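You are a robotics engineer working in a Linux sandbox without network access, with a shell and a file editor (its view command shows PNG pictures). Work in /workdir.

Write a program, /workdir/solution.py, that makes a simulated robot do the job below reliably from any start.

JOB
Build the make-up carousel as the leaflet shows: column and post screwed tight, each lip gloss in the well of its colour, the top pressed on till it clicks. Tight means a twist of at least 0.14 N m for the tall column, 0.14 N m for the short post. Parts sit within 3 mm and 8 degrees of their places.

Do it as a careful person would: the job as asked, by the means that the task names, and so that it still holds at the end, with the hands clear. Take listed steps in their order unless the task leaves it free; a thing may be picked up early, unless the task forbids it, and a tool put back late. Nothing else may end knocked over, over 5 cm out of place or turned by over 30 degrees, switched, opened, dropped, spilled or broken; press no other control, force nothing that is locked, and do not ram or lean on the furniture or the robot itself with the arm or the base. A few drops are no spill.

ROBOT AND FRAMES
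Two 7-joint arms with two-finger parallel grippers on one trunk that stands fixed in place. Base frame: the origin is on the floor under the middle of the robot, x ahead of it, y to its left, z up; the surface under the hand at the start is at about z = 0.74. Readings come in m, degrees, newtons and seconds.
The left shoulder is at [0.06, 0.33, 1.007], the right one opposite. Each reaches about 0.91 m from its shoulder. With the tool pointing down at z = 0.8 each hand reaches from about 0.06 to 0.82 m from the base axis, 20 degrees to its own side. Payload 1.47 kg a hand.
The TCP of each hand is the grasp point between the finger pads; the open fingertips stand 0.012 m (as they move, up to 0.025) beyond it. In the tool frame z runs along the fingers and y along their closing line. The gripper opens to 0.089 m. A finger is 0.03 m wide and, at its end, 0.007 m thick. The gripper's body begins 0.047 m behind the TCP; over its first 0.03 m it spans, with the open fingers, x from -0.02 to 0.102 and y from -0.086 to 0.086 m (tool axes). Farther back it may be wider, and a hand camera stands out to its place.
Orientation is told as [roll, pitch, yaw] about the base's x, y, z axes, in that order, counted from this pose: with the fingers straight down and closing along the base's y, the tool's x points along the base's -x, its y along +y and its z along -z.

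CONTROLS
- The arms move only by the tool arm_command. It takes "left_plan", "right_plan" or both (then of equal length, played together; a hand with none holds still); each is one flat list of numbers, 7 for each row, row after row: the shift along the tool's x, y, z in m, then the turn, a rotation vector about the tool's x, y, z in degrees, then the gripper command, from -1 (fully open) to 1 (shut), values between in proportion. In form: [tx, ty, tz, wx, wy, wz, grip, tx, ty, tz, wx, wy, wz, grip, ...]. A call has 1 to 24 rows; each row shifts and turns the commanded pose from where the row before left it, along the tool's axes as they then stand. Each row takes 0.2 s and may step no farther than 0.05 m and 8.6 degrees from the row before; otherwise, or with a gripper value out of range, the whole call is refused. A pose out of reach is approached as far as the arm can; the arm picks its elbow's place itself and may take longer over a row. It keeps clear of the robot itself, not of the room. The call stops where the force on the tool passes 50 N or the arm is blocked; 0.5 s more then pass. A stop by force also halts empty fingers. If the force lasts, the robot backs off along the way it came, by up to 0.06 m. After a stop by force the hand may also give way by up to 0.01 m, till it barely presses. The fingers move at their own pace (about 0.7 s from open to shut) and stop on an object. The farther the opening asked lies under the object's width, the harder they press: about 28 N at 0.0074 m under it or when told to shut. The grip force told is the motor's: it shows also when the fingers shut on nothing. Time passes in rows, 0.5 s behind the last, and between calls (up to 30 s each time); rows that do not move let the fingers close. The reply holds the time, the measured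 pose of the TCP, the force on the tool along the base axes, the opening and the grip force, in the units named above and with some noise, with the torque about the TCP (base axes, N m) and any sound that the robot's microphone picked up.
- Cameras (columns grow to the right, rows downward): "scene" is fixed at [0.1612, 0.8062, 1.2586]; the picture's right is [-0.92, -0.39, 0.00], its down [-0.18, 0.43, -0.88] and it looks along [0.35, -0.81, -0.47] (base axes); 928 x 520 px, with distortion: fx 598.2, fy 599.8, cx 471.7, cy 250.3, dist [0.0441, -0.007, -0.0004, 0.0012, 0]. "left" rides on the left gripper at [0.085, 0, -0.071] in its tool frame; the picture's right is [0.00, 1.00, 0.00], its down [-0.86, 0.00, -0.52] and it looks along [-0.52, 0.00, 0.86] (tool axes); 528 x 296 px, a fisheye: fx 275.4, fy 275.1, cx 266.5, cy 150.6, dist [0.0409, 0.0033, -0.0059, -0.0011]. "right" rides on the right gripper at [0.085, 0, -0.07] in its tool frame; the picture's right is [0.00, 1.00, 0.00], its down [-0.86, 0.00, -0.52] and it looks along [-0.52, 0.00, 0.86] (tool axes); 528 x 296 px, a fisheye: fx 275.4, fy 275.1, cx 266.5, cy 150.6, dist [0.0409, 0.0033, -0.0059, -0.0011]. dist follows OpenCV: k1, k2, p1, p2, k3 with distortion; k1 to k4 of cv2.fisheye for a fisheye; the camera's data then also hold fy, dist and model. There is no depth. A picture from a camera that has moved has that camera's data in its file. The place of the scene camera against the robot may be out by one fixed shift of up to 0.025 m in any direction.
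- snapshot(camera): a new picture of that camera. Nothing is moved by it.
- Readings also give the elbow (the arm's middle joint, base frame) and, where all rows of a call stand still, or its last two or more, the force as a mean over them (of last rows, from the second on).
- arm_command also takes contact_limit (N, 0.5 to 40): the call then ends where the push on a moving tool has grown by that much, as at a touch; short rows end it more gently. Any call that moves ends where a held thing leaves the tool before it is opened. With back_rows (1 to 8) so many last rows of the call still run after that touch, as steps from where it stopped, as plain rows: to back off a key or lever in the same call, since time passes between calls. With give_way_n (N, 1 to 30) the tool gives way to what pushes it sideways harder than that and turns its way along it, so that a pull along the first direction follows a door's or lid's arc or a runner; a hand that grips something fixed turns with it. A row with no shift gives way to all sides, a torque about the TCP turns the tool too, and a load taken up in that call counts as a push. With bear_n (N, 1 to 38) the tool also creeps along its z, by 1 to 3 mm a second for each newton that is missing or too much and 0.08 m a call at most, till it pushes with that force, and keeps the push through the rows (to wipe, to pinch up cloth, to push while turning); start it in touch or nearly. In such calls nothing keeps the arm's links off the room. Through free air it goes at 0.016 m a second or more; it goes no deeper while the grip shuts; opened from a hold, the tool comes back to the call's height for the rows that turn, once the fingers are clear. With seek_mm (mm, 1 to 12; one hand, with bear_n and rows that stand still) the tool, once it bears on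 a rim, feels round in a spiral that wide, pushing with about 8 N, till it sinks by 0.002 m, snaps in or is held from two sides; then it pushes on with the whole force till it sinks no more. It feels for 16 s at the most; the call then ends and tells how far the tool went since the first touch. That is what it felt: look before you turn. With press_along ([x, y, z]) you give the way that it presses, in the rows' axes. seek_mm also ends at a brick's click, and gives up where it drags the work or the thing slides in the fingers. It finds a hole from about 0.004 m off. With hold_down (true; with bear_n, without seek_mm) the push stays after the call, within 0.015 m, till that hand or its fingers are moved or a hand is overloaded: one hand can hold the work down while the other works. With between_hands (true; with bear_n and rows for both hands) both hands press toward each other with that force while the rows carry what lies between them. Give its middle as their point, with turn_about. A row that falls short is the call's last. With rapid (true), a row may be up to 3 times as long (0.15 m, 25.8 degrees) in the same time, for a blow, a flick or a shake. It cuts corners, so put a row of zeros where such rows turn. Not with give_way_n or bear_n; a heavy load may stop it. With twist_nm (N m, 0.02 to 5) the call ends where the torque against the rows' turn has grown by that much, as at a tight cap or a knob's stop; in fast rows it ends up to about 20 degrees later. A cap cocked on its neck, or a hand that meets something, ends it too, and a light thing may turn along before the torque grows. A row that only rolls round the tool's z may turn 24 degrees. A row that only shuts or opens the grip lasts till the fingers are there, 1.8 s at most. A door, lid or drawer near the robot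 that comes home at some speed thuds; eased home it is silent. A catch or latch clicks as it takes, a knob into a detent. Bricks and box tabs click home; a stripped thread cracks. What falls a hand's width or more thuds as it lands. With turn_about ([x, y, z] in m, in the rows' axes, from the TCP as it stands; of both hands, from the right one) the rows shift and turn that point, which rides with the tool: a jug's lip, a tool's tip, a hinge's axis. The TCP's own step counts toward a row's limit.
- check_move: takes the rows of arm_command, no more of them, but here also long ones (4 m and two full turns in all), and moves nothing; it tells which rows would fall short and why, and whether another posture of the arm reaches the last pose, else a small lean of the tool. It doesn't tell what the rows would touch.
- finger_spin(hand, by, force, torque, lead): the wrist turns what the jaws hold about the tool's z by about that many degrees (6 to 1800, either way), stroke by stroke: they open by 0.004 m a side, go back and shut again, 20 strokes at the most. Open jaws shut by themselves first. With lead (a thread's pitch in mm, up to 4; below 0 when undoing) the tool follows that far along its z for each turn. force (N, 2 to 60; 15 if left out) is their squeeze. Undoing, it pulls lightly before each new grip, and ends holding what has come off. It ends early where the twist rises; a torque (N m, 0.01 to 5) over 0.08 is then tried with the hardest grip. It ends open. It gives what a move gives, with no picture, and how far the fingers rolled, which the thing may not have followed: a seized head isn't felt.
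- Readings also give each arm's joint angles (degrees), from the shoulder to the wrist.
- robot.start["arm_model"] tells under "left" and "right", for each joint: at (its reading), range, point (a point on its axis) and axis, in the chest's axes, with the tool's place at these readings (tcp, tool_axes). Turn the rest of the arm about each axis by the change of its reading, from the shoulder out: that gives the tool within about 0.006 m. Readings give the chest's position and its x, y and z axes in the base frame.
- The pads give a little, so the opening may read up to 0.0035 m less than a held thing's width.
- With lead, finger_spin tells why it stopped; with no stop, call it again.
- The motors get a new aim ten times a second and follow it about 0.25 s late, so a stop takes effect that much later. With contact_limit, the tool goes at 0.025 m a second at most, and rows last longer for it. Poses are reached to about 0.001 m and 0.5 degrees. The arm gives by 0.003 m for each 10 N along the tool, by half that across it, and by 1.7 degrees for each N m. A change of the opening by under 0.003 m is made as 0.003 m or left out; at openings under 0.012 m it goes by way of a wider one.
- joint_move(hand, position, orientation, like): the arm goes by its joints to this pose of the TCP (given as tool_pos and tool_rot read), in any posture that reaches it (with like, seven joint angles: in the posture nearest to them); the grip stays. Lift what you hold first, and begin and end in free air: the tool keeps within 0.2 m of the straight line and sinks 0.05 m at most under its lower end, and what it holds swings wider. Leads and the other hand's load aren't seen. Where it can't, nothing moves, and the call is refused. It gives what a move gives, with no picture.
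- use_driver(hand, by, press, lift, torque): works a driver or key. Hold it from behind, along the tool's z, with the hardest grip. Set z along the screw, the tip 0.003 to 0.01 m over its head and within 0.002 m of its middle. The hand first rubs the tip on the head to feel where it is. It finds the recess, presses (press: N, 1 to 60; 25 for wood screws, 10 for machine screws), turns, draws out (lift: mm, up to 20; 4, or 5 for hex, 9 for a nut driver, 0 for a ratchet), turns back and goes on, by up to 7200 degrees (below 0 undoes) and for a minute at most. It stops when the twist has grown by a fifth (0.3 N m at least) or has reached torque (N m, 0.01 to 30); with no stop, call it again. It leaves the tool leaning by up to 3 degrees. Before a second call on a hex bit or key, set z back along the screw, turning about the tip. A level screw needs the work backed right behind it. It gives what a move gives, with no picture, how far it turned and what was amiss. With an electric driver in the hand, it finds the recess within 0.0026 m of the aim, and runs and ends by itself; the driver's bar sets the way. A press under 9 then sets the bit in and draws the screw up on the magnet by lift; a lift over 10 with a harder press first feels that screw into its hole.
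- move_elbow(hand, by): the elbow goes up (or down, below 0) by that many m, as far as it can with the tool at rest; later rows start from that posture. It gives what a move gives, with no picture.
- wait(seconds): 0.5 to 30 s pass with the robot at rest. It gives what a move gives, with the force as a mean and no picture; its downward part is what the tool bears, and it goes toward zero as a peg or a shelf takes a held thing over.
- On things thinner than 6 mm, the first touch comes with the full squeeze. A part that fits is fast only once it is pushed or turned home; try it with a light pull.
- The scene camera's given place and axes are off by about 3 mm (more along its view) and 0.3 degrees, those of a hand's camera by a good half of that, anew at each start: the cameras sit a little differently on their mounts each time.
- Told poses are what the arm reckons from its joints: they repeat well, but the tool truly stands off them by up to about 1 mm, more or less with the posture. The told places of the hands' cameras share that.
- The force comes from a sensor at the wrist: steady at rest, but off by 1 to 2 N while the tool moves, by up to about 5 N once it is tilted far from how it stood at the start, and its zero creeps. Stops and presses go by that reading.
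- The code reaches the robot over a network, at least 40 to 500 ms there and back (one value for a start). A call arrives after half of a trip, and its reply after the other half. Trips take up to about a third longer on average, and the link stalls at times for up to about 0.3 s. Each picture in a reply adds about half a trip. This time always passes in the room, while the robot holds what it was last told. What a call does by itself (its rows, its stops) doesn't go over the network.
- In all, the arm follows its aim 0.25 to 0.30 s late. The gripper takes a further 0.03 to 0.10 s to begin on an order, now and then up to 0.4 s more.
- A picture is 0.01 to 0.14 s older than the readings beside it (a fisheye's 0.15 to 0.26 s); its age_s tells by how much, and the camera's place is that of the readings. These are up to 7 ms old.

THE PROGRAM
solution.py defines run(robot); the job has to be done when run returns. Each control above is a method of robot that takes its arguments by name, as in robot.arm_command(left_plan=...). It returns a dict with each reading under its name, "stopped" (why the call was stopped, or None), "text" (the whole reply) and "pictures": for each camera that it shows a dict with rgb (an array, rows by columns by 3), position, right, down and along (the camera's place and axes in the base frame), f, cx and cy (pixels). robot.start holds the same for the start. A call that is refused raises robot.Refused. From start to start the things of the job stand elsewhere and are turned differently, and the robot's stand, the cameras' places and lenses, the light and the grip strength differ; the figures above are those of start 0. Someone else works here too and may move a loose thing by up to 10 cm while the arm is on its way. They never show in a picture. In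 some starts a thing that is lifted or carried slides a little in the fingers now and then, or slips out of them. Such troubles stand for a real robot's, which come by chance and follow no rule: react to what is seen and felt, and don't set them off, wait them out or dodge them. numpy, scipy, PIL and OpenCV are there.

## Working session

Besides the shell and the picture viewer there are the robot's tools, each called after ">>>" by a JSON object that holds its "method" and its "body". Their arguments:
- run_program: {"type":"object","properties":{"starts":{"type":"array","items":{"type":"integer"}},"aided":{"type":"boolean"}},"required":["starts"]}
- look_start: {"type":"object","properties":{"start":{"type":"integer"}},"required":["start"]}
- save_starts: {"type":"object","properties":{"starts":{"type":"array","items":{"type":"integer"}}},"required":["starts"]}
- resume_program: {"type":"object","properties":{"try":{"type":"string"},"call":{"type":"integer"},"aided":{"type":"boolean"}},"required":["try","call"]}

Start 0 reads:
time: 0.0
left_tool_pos: [0.445, 0.127, 1.0526]
left_tool_rot: [0.0, 0.0, 0.0]
left_wrist_force: [0.0, 0.0, 0.0]
left_ft_torque: [0.0, 0.0, 0.0]
left_opening: 0.0888
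left_grip_force: 0.0
left_joint angles: [41.0, -8.8, -12.1, 112.2, -1.9, 76.4, -150.6]
left_elbow: [0.0719, 0.3349, 1.304]
right_tool_pos: [0.4275, -0.2821, 1.0085]
right_tool_rot: [0.1, 0.0, 0.0]
right_wrist_force: [0.0, 0.0, 0.0]
right_ft_torque: [0.0, 0.0, 0.0]
right_opening: 0.0888
right_grip_force: 0.0
right_joint angles: [83.2, -47.1, -56.5, 127.8, -37.8, 84.3, -138.2]
right_elbow: [0.08, -0.529, 1.2279]
chest position: [-0.0001, 0.0, 1.007]
chest axes: [[1.0, -0.0002, 0.0], [0.0002, 1.0, 0.0], [0.0, 0.0, 1.0]]
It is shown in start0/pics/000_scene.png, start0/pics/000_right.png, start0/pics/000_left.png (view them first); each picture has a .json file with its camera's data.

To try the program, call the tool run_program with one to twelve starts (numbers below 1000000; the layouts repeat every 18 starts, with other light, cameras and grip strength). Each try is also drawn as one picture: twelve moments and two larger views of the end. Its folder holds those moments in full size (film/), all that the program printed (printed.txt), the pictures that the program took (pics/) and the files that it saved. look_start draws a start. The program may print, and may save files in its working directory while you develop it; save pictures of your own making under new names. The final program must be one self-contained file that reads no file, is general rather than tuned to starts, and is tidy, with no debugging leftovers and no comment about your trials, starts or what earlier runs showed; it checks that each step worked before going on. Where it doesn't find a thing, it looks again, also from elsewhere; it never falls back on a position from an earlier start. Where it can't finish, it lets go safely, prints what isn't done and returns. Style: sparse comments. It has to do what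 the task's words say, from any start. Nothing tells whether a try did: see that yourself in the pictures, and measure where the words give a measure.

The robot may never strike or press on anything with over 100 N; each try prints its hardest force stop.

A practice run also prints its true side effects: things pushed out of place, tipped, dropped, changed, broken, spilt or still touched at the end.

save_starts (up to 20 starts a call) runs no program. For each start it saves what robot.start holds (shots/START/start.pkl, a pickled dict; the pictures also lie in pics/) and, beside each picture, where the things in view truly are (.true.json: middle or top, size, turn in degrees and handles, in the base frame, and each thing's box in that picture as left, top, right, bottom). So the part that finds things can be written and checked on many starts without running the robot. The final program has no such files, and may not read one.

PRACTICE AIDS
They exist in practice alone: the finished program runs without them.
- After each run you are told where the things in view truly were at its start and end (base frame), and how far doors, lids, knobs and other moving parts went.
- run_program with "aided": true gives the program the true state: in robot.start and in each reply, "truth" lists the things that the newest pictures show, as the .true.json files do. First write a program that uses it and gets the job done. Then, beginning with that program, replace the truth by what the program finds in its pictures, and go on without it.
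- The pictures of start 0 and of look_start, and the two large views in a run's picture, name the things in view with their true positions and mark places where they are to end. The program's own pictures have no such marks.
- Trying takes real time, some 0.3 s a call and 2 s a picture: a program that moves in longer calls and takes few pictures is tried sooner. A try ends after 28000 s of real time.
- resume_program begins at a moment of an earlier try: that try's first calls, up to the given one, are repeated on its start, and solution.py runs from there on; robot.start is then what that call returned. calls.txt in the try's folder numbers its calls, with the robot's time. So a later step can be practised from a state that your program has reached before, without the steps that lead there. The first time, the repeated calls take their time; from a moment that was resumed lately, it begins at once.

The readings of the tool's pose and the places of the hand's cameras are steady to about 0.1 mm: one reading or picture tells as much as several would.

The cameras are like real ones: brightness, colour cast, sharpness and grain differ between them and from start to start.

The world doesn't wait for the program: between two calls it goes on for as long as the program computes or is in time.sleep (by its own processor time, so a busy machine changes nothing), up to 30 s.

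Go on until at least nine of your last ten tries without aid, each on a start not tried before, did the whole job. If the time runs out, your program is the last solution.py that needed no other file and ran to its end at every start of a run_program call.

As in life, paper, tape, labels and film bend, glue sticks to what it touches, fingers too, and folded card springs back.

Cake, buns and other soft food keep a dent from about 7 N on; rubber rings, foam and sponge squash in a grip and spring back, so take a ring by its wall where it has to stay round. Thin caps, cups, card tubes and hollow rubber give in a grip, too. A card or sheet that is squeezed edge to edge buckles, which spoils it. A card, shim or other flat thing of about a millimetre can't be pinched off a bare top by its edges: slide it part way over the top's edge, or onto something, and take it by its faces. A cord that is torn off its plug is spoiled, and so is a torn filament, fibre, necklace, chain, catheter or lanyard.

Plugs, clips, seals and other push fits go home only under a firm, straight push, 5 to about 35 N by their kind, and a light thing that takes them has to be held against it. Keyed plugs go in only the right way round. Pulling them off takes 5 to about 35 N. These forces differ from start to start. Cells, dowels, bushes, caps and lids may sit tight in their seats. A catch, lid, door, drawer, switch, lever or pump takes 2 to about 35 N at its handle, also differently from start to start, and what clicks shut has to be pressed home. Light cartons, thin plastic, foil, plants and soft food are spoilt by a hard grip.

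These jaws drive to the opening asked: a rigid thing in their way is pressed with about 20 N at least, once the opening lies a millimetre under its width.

```bash
cd /workdir; ls -laR . | head -60; for f in start0/pics/*.json; do echo $f; cat $f; echo; done; nproc; python3 -V
```

```text
.:
total 16
drwxr-xr-x  4 agent agent 4096 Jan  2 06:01 .
drwxr-xr-x 22 root  root  4096 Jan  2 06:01 ..
drwxr-xr-x  2 agent agent 4096 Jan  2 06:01 pics
drwxr-xr-x  3 agent agent 4096 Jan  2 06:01 start0

./pics:
total 8
drwxr-xr-x 2 agent agent 4096 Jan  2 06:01 .
drwxr-xr-x 4 agent agent 4096 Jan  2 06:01 ..

./start0:
total 12
drwxr-xr-x 3 agent agent 4096 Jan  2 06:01 .
drwxr-xr-x 4 agent agent 4096 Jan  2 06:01 ..
drwxr-xr-x 2 agent agent 4096 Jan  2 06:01 pics

./start0/pics:
total 1068
drwxr-xr-x 2 agent agent   4096 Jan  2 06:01 .
drwxr-xr-x 3 agent agent   4096 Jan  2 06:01 ..
-rw-r--r-- 1 agent agent    272 Jan  1  1970 000_left.json
-rw-r--r-- 1 agent agent 214394 Jan  1  1970 000_left.png
-rw-r--r-- 1 agent agent    270 Jan  1  1970 000_right.json
-rw-r--r-- 1 agent agent 263593 Jan  1  1970 000_right.png
-rw-r--r-- 1 agent agent    273 Jan  1  1970 000_scene.json
-rw-r--r-- 1 agent agent 588010 Jan  1  1970 000_scene.png
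start0/pics/000_left.json
{"position": [0.3599, 0.1271, 1.1228], "right": [0.0001, 1.0, 0.0015], "down": [0.8562, -0.0008, 0.5166], "along": [0.5166, 0.0012, -0.8562], "f": 275.4, "cx": 266.5, "cy": 150.6, "fy": 275.1, "dist": [0.0409, 0.0033, -0.0059, -0.0011], "model": "fisheye", "age_s": 0.233}
start0/pics/000_right.json
{"position": [0.3424, -0.2836, 1.0788], "right": [0.0, 1.0, 0.0029], "down": [0.8562, -0.0016, 0.5166], "along": [0.5166, 0.0024, -0.8562], "f": 275.4, "cx": 266.5, "cy": 150.6, "fy": 275.1, "dist": [0.0409, 0.0033, -0.0059, -0.0011], "model": "fisheye", "age_s": 0.193}
start0/pics/000_scene.json
{"position": [0.1612, 0.8062, 1.2586], "right": [-0.92, -0.392, 0.0], "down": [-0.1848, 0.4336, -0.882], "along": [0.3457, -0.8114, -0.4713], "f": 598.2, "cx": 471.7, "cy": 250.3, "fy": 599.8, "dist": [0.0441, -0.007, -0.0004, 0.0012, 0], "model": "radial", "age_s": 0.071}
2
Python 3.13.15
```

View /workdir/start0/pics/000_scene.png

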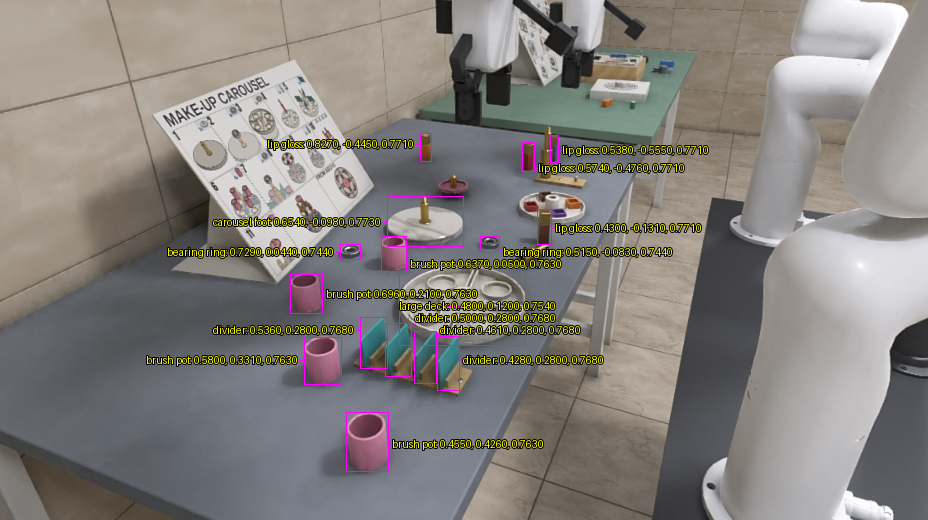

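View /workdir/start0/pics/000_right.png

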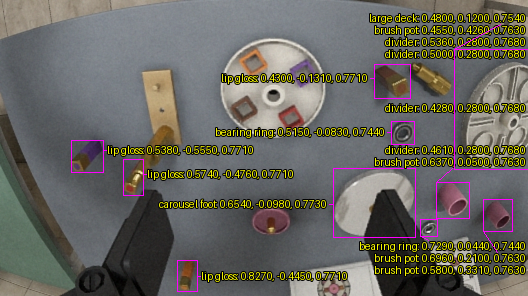

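View /workdir/start0/pics/000_left.png

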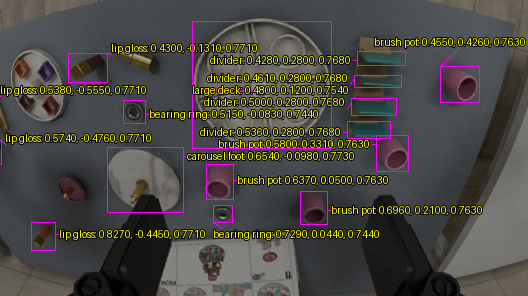

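>>> {"method": "save_starts", "body": {"starts": [0,1,2,3,4,5,6,7,8,9,10,11,12,13,14,15,16,17]}}

```text
shots/0: start.pkl, pics/000_scene.true.json, pics/000_right.true.json, pics/000_left.true.json
shots/1: start.pkl, pics/000_scene.true.json, pics/000_right.true.json, pics/000_left.true.json
shots/2: start.pkl, pics/000_scene.true.json, pics/000_right.true.json, pics/000_left.true.json
shots/3: start.pkl, pics/000_scene.true.json, pics/000_right.true.json, pics/000_left.true.json
shots/4: start.pkl, pics/000_scene.true.json, pics/000_right.true.json, pics/000_left.true.json
shots/5: start.pkl, pics/000_scene.true.json, pics/000_right.true.json, pics/000_left.true.json
shots/6: start.pkl, pics/000_scene.true.json, pics/000_right.true.json, pics/000_left.true.json
shots/7: start.pkl, pics/000_scene.true.json, pics/000_right.true.json, pics/000_left.true.json
shots/8: start.pkl, pics/000_scene.true.json, pics/000_right.true.json, pics/000_left.true.json
shots/9: start.pkl, pics/000_scene.true.json, pics/000_right.true.json, pics/000_left.true.json
shots/10: start.pkl, pics/000_scene.true.json, pics/000_right.true.json, pics/000_left.true.json
shots/11: start.pkl, pics/000_scene.true.json, pics/000_right.true.json, pics/000_left.true.json
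shots/12: start.pkl, pics/000_scene.true.json, pics/000_right.true.json, pics/000_left.true.json
shots/13: start.pkl, pics/000_scene.true.json, pics/000_right.true.json, pics/000_left.true.json
shots/14: start.pkl, pics/000_scene.true.json, pics/000_right.true.json, pics/000_left.true.json
shots/15: start.pkl, pics/000_scene.true.json, pics/000_right.true.json, pics/000_left.true.json
shots/16: start.pkl, pics/000_scene.true.json, pics/000_right.true.json, pics/000_left.true.json
shots/17: start.pkl, pics/000_scene.true.json, pics/000_right.true.json, pics/000_left.true.json
```

```bash
cd /workdir; ls shots/0 shots/0/pics; cat shots/0/pics/000_scene.true.json; echo; cat shots/0/pics/000_right.true.json; echo; python3 -c "
import pickle
d=pickle.load(open('shots/0/start.pkl','rb'))
for k,v in d.items():
    if k=='pictures':
        for c,p in v.items(): print(c,{a:(b.shape if hasattr(b,'shape') else b) for a,b in p.items()})
    else: print(k,v)
"; pip list 2>/dev/null
```

```text
shots/0:
pics
start.pkl

shots/0/pics:
000_left.json
000_left.png
000_left.true.json
000_right.json
000_right.png
000_right.true.json
000_scene.json
000_scene.png
000_scene.true.json
{"time_s": 0.0, "things": [{"name": "carousel foot", "centre": [0.654, -0.098, 0.773], "size": [0.144, 0.144, 0.066], "yaw": 70.0, "tilt": 0, "foot_top_z": [0.74, 0.806], "box": [387, 196, 463, 246]}, {"name": "bearing ring", "centre": [0.729, 0.044, 0.744], "size": [0.034, 0.034, 0.009], "yaw": 96.0, "tilt": 0, "foot_top_z": [0.74, 0.749], "box": [340, 244, 360, 259]}, {"name": "bearing ring", "centre": [0.515, -0.083, 0.744], "size": [0.034, 0.034, 0.009], "yaw": 84.0, "tilt": 0, "foot_top_z": [0.74, 0.749], "box": [480, 236, 499, 249]}, {"name": "divider", "centre": [0.428, 0.28, 0.768], "size": [0.055, 0.003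, 0.044], "yaw": -90.0, "tilt": 4, "foot_top_z": [0.746, 0.79], "box": [437, 336, 459, 390]}, {"name": "brush pot", "centre": [0.696, 0.21, 0.763], "size": [0.04, 0.04, 0.046], "yaw": 48.0, "tilt": 0, "foot_top_z": [0.74, 0.786], "box": [290, 274, 322, 313]}, {"name": "divider", "centre": [0.461, 0.28, 0.768], "size": [0.055, 0.003, 0.044], "yaw": -90.0, "tilt": 4, "foot_top_z": [0.746, 0.79], "box": [414, 331, 436, 383]}, {"name": "brush pot", "centre": [0.637, 0.05, 0.763], "size": [0.04, 0.04, 0.046], "yaw": -124.0, "tilt": 0, "foot_top_z": [0.74, 0.786], "box": [381, 236, 406, 271]}, {"name": "divider", "centre": [0.5, 0.28, 0.768], "size": [0.055, 0.003, 0.044], "yaw": -90.0, "tilt": 4, "foot_top_z": [0.746, 0.79], "box": [385, 323, 411, 376]}, {"name": "brush pot", "centre": [0.58, 0.331, 0.763], "size": [0.04, 0.04, 0.046], "yaw": -92.0, "tilt": 0, "foot_top_z": [0.74, 0.786], "box": [304, 337, 341, 384]}, {"name": "divider", "centre": [0.536, 0.28, 0.768], "size": [0.055, 0.003, 0.044], "yaw": -90.0, "tilt": 4, "foot_top_z": [0.746, 0.79], "box": [360, 317, 387, 368]}, {"name": "brush pot", "centre": [0.455, 0.426, 0.763], "size": [0.04, 0.04, 0.046], "yaw": -126.0, "tilt": 0, "foot_top_z": [0.74, 0.786], "box": [346, 412, 388, 471]}, {"name": "lip gloss", "centre": [0.574, -0.476, 0.771], "size": [0.018, 0.018, 0.062], "yaw": -118.0, "tilt": 0, "foot_top_z": [0.74, 0.802], "box": [522, 142, 534, 171]}, {"name": "lip gloss", "centre": [0.538, -0.555, 0.771], "size": [0.018, 0.018, 0.062], "yaw": -88.0, "tilt": 0, "foot_top_z": [0.74, 0.802], "box": [550, 135, 558, 162]}, {"name": "lip gloss", "centre": [0.827, -0.445, 0.771], "size": [0.018, 0.018, 0.062], "yaw": 4.0, "tilt": 0, "foot_top_z": [0.74, 0.802], "box": [420, 133, 431, 161]}, {"name": "lip gloss", "centre":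 [0.43, -0.131, 0.771], "size": [0.018, 0.018, 0.062], "yaw": 28.0, "tilt": 0, "foot_top_z": [0.74, 0.802], "box": [537, 209, 551, 244]}, {"name": "large deck", "centre": [0.48, 0.12, 0.754], "size": [0.19, 0.19, 0.028], "yaw": -80.0, "tilt": 0, "foot_top_z": [0.74, 0.768], "box": [399, 265, 525, 345]}]}
{"time_s": 0.0, "things": [{"name": "carousel foot", "centre": [0.654, -0.098, 0.773], "size": [0.144, 0.144, 0.066], "yaw": 70.0, "tilt": 0, "foot_top_z": [0.74, 0.806], "box": [333, 168, 415, 237]}, {"name": "bearing ring", "centre": [0.729, 0.044, 0.744], "size": [0.034, 0.034, 0.009], "yaw": 96.0, "tilt": 0, "foot_top_z": [0.74, 0.749], "box": [420, 219, 437, 236]}, {"name": "bearing ring", "centre": [0.515, -0.083, 0.744], "size": [0.034, 0.034, 0.009], "yaw": 84.0, "tilt": 0, "foot_top_z": [0.74, 0.749], "box": [391, 121, 414, 144]}, {"name": "divider", "centre": [0.428, 0.28, 0.768], "size": [0.055, 0.003, 0.044], "yaw": -90.0, "tilt": 4, "foot_top_z": [0.746, 0.79], "box": [555, 95, 583, 110]}, {"name": "brush pot", "centre": [0.696, 0.21, 0.763], "size": [0.04, 0.04, 0.046], "yaw": 48.0, "tilt": 0, "foot_top_z": [0.74, 0.786], "box": [483, 199, 512, 231]}, {"name": "divider", "centre": [0.461, 0.28, 0.768], "size": [0.055, 0.003, 0.044], "yaw": -90.0, "tilt": 4, "foot_top_z": [0.746, 0.79], "box": [549, 112, 578, 124]}, {"name": "brush pot", "centre": [0.637, 0.05, 0.763], "size": [0.04, 0.04, 0.046], "yaw": -124.0, "tilt": 0, "foot_top_z": [0.74, 0.786], "box": [436, 182, 469, 218]}, {"name": "divider", "centre": [0.5, 0.28, 0.768], "size": [0.055, 0.003, 0.044], "yaw": -90.0, "tilt": 4, "foot_top_z": [0.746, 0.79], "box": [543, 129, 570, 143]}, {"name": "brush pot", "centre": [0.58, 0.331, 0.763], "size": [0.04, 0.04, 0.046], "yaw": -92.0, "tilt": 0, "foot_top_z":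 [0.74, 0.786], "box": [539, 155, 565, 184]}, {"name": "divider", "centre": [0.536, 0.28, 0.768], "size": [0.055, 0.003, 0.044], "yaw": -90.0, "tilt": 4, "foot_top_z": [0.746, 0.79], "box": [537, 145, 563, 159]}, {"name": "brush pot", "centre": [0.455, 0.426, 0.763], "size": [0.04, 0.04, 0.046], "yaw": -126.0, "tilt": 0, "foot_top_z": [0.74, 0.786], "box": [579, 104, 592, 130]}, {"name": "lip gloss", "centre": [0.574, -0.476, 0.771], "size": [0.018, 0.018, 0.062], "yaw": -118.0, "tilt": 0, "foot_top_z": [0.74, 0.802], "box": [123, 159, 143, 195]}, {"name": "lip gloss", "centre": [0.538, -0.555, 0.771], "size": [0.018, 0.018, 0.062], "yaw": -88.0, "tilt": 0, "foot_top_z": [0.74, 0.802], "box": [71, 140, 103, 172]}, {"name": "lip gloss", "centre": [0.827, -0.445, 0.771], "size": [0.018, 0.018, 0.062], "yaw": 4.0, "tilt": 0, "foot_top_z": [0.74, 0.802], "box": [177, 260, 197, 291]}, {"name": "lip gloss", "centre": [0.43, -0.131, 0.771], "size": [0.018, 0.018, 0.062], "yaw": 28.0, "tilt": 0, "foot_top_z": [0.74, 0.802], "box": [374, 64, 410, 98]}, {"name": "large deck", "centre": [0.48, 0.12, 0.754], "size": [0.19, 0.19, 0.028], "yaw": -80.0, "tilt": 0, "foot_top_z": [0.74, 0.768], "box": [454, 49, 547, 169]}]}
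stopped None
text time: 0.0
left_tool_pos: [0.445, 0.127, 1.0526]
left_tool_rot: [0.0, 0.0, 0.0]
left_wrist_force: [0.0, 0.0, 0.0]
left_ft_torque: [0.0, 0.0, 0.0]
left_opening: 0.0888
left_grip_force: 0.0
left_joint angles: [41.0, -8.8, -12.1, 112.2, -1.9, 76.4, -150.6]
left_elbow: [0.0719, 0.3349, 1.304]
right_tool_pos: [0.4275, -0.2821, 1.0085]
right_tool_rot: [0.1, 0.0, 0.0]
right_wrist_force: [0.0, 0.0, 0.0]
right_ft_torque: [0.0, 0.0, 0.0]
right_opening: 0.0888
right_grip_force: 0.0
right_joint angles: [83.2, -47.1, -56.5, 127.8, -37.8, 84.3, -138.2]
right_elbow: [0.08, -0.529, 1.2279]
chest position: [-0.0001, 0.0, 1.007]
chest axes: [[1.0, -0.0002, 0.0], [0.0002, 1.0, 0.0], [0.0, 0.0, 1.0]]
time 0.0
left_tool_pos [0.445, 0.127, 1.0526]
left_tool_rot [0.0, 0.0, 0.0]
left_wrist_force [0.0, 0.0, 0.0]
left_ft_torque [0.0, 0.0, 0.0]
left_opening 0.0888
left_grip_force 0.0
left_joint angles [41.0, -8.8, -12.1, 112.2, -1.9, 76.4, -150.6]
left_elbow [0.0719, 0.3349, 1.304]
right_tool_pos [0.4275, -0.2821, 1.0085]
right_tool_rot [0.1, 0.0, 0.0]
right_wrist_force [0.0, 0.0, 0.0]
right_ft_torque [0.0, 0.0, 0.0]
right_opening 0.0888
right_grip_force 0.0
right_joint angles [83.2, -47.1, -56.5, 127.8, -37.8, 84.3, -138.2]
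right_elbow [0.08, -0.529, 1.2279]
chest position [-0.0001, 0.0, 1.007]
chest axes [[1.0, -0.0002, 0.0], [0.0002, 1.0, 0.0], [0.0, 0.0, 1.0]]
scene {'position': (3,), 'right': (3,), 'down': (3,), 'along': (3,), 'f': 598.2, 'cx': 471.7, 'cy': 250.3, 'fy': 599.8, 'dist': (5,), 'model': 'radial', 'age_s': 0.071, 'rgb': (520, 928, 3)}
right {'position': (3,), 'right': (3,), 'down': (3,), 'along': (3,), 'f': 275.4, 'cx': 266.5, 'cy': 150.6, 'fy': 275.1, 'dist': (4,), 'model': 'fisheye', 'age_s': 0.193, 'rgb': (296, 528, 3)}
left {'position': (3,), 'right': (3,), 'down': (3,), 'along': (3,), 'f': 275.4, 'cx': 266.5, 'cy': 150.6, 'fy': 275.1, 'dist': (4,), 'model': 'fisheye', 'age_s': 0.233, 'rgb': (296, 528, 3)}
arm_model {'left': {'at': [40.97, -8.83, -12.15, 112.21, -1.9, 76.42, -150.61], 'range': [[-175.0, 175.0], [-116.0, 118.0], [-175.0, 175.0], [-3.0, 181.0], [-175.0, 175.0], [-95.0, 178.0], [-175.0, 175.0]], 'point': [[0.06, 0.33, 0.0], [0.06, 0.33, 0.0], [0.0261, 0.3595, 0.2895], [0.0716, 0.3346, 0.2974], [0.3787, 0.1644, 0.2923], [0.3787, 0.1644, 0.2923], [0.4449, 0.1271, 0.1953]], 'axis': [[0.0, 0.0, -1.0], [0.6556, 0.7551, 0.0], [0.1159, -0.1006, -0.9882], [0.4839, 0.8745, -0.0323], [-0.8468, 0.4773, 0.2346], [0.491, 0.8712, -0.0001], [-0.0001, 0.0001, 1.0]], 'slides': [False, False, False, False, False, False, False], 'tcp': [0.445, 0.1271, 0.0455], 'tool_axes': [[-1.0, 0.0004, -0.0001], [0.0004, 1.0, -0.0001], [0.0001, -0.0001, -1.0]]}, 'right': {'at': [83.2, -47.06, -56.47, 127.8, -37.8, 84.33, -138.22], 'range': [[-175.0, 175.0], [-116.0, 118.0], [-175.0, 175.0], [-3.0, 181.0], [-175.0, 175.0], [-95.0, 178.0], [-175.0, 175.0]], 'point': [[0.06, -0.33, 0.0], [0.06, -0.33, 0.0], [0.0346, -0.543, 0.1996], [0.0804, -0.5286, 0.2208], [0.3708, -0.333, 0.2482], [0.3708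, -0.333, 0.2482], [0.4275, -0.2823, 0.1512]], 'axis': [[0.0, 0.0, 1.0], [-0.993, 0.1184, 0.0], [-0.0867, -0.727, 0.6812], [-0.4812, 0.6293, 0.6103], [0.7424, 0.6627, -0.098], [-0.6659, 0.746, 0.0005], [0.0003, 0.0009, -1.0]], 'slides': [False, False, False, False, False, False, False], 'tcp': [0.4276, -0.2822, 0.0014], 'tool_axes': [[-1.0, 0.0005, -0.0003], [0.0005, 1.0, 0.0009], [0.0003, 0.0009, -1.0]]}}
```

View /workdir/shots/0/pics/000_scene.png

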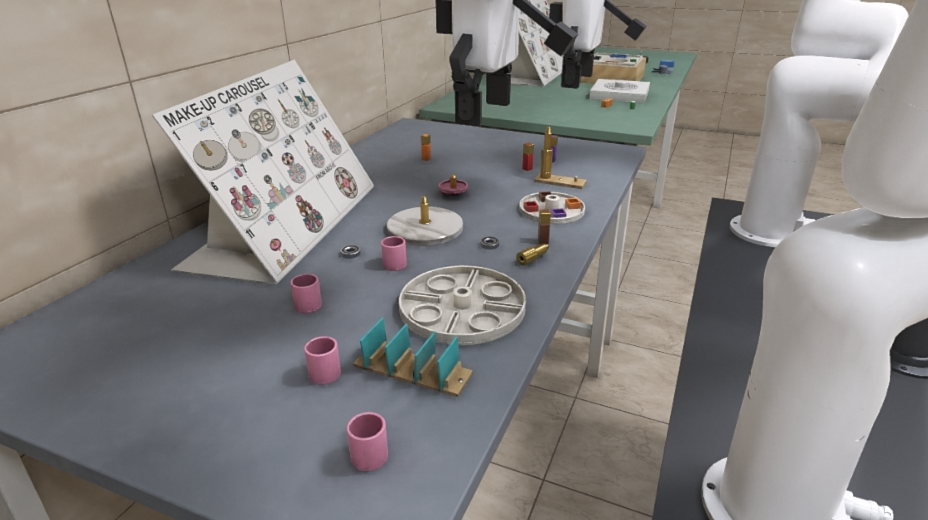

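```bash
cd /workdir; mkdir -p v; cat > mont.py <<'E'
import sys,cv2,numpy as np
def mont(files,cols,out,scale=1.0,crop=None,label=True):
    ims=[]
    for f in files:
        im=cv2.imread(f) if isinstance(f,str) else f
        if crop: im=im[crop[1]:crop[3],crop[0]:crop[2]]
        im=cv2.resize(im,None,fx=scale,fy=scale,interpolation=cv2.INTER_AREA if scale<1 else cv2.INTER_CUBIC)
        if label and isinstance(f,str): cv2.putText(im,f[-32:],(3,14),0,0.45,(0,255,255),1)
        ims.append(im)
    h=max(i.shape[0] for i in ims);w=max(i.shape[1] for i in ims)
    rows=(len(ims)+cols-1)//cols
    M=np.zeros((rows*h,cols*w,3),np.uint8)
    for k,i in enumerate(ims): M[k//cols*h:k//cols*h+i.shape[0],k%cols*w:k%cols*w+i.shape[1]]=i
    cv2.imwrite(out,M)
E
python3 -c "
from mont import *
mont([f'shots/{i}/pics/000_scene.png' for i in range(1,7)],2,'v/a.png')
mont([f'shots/{i}/pics/000_scene.png' for i in range(7,13)],2,'v/b.png')
mont([f'shots/{i}/pics/000_scene.png' for i in range(13,18)],2,'v/c.png')
"
```

```text
(no output)
```

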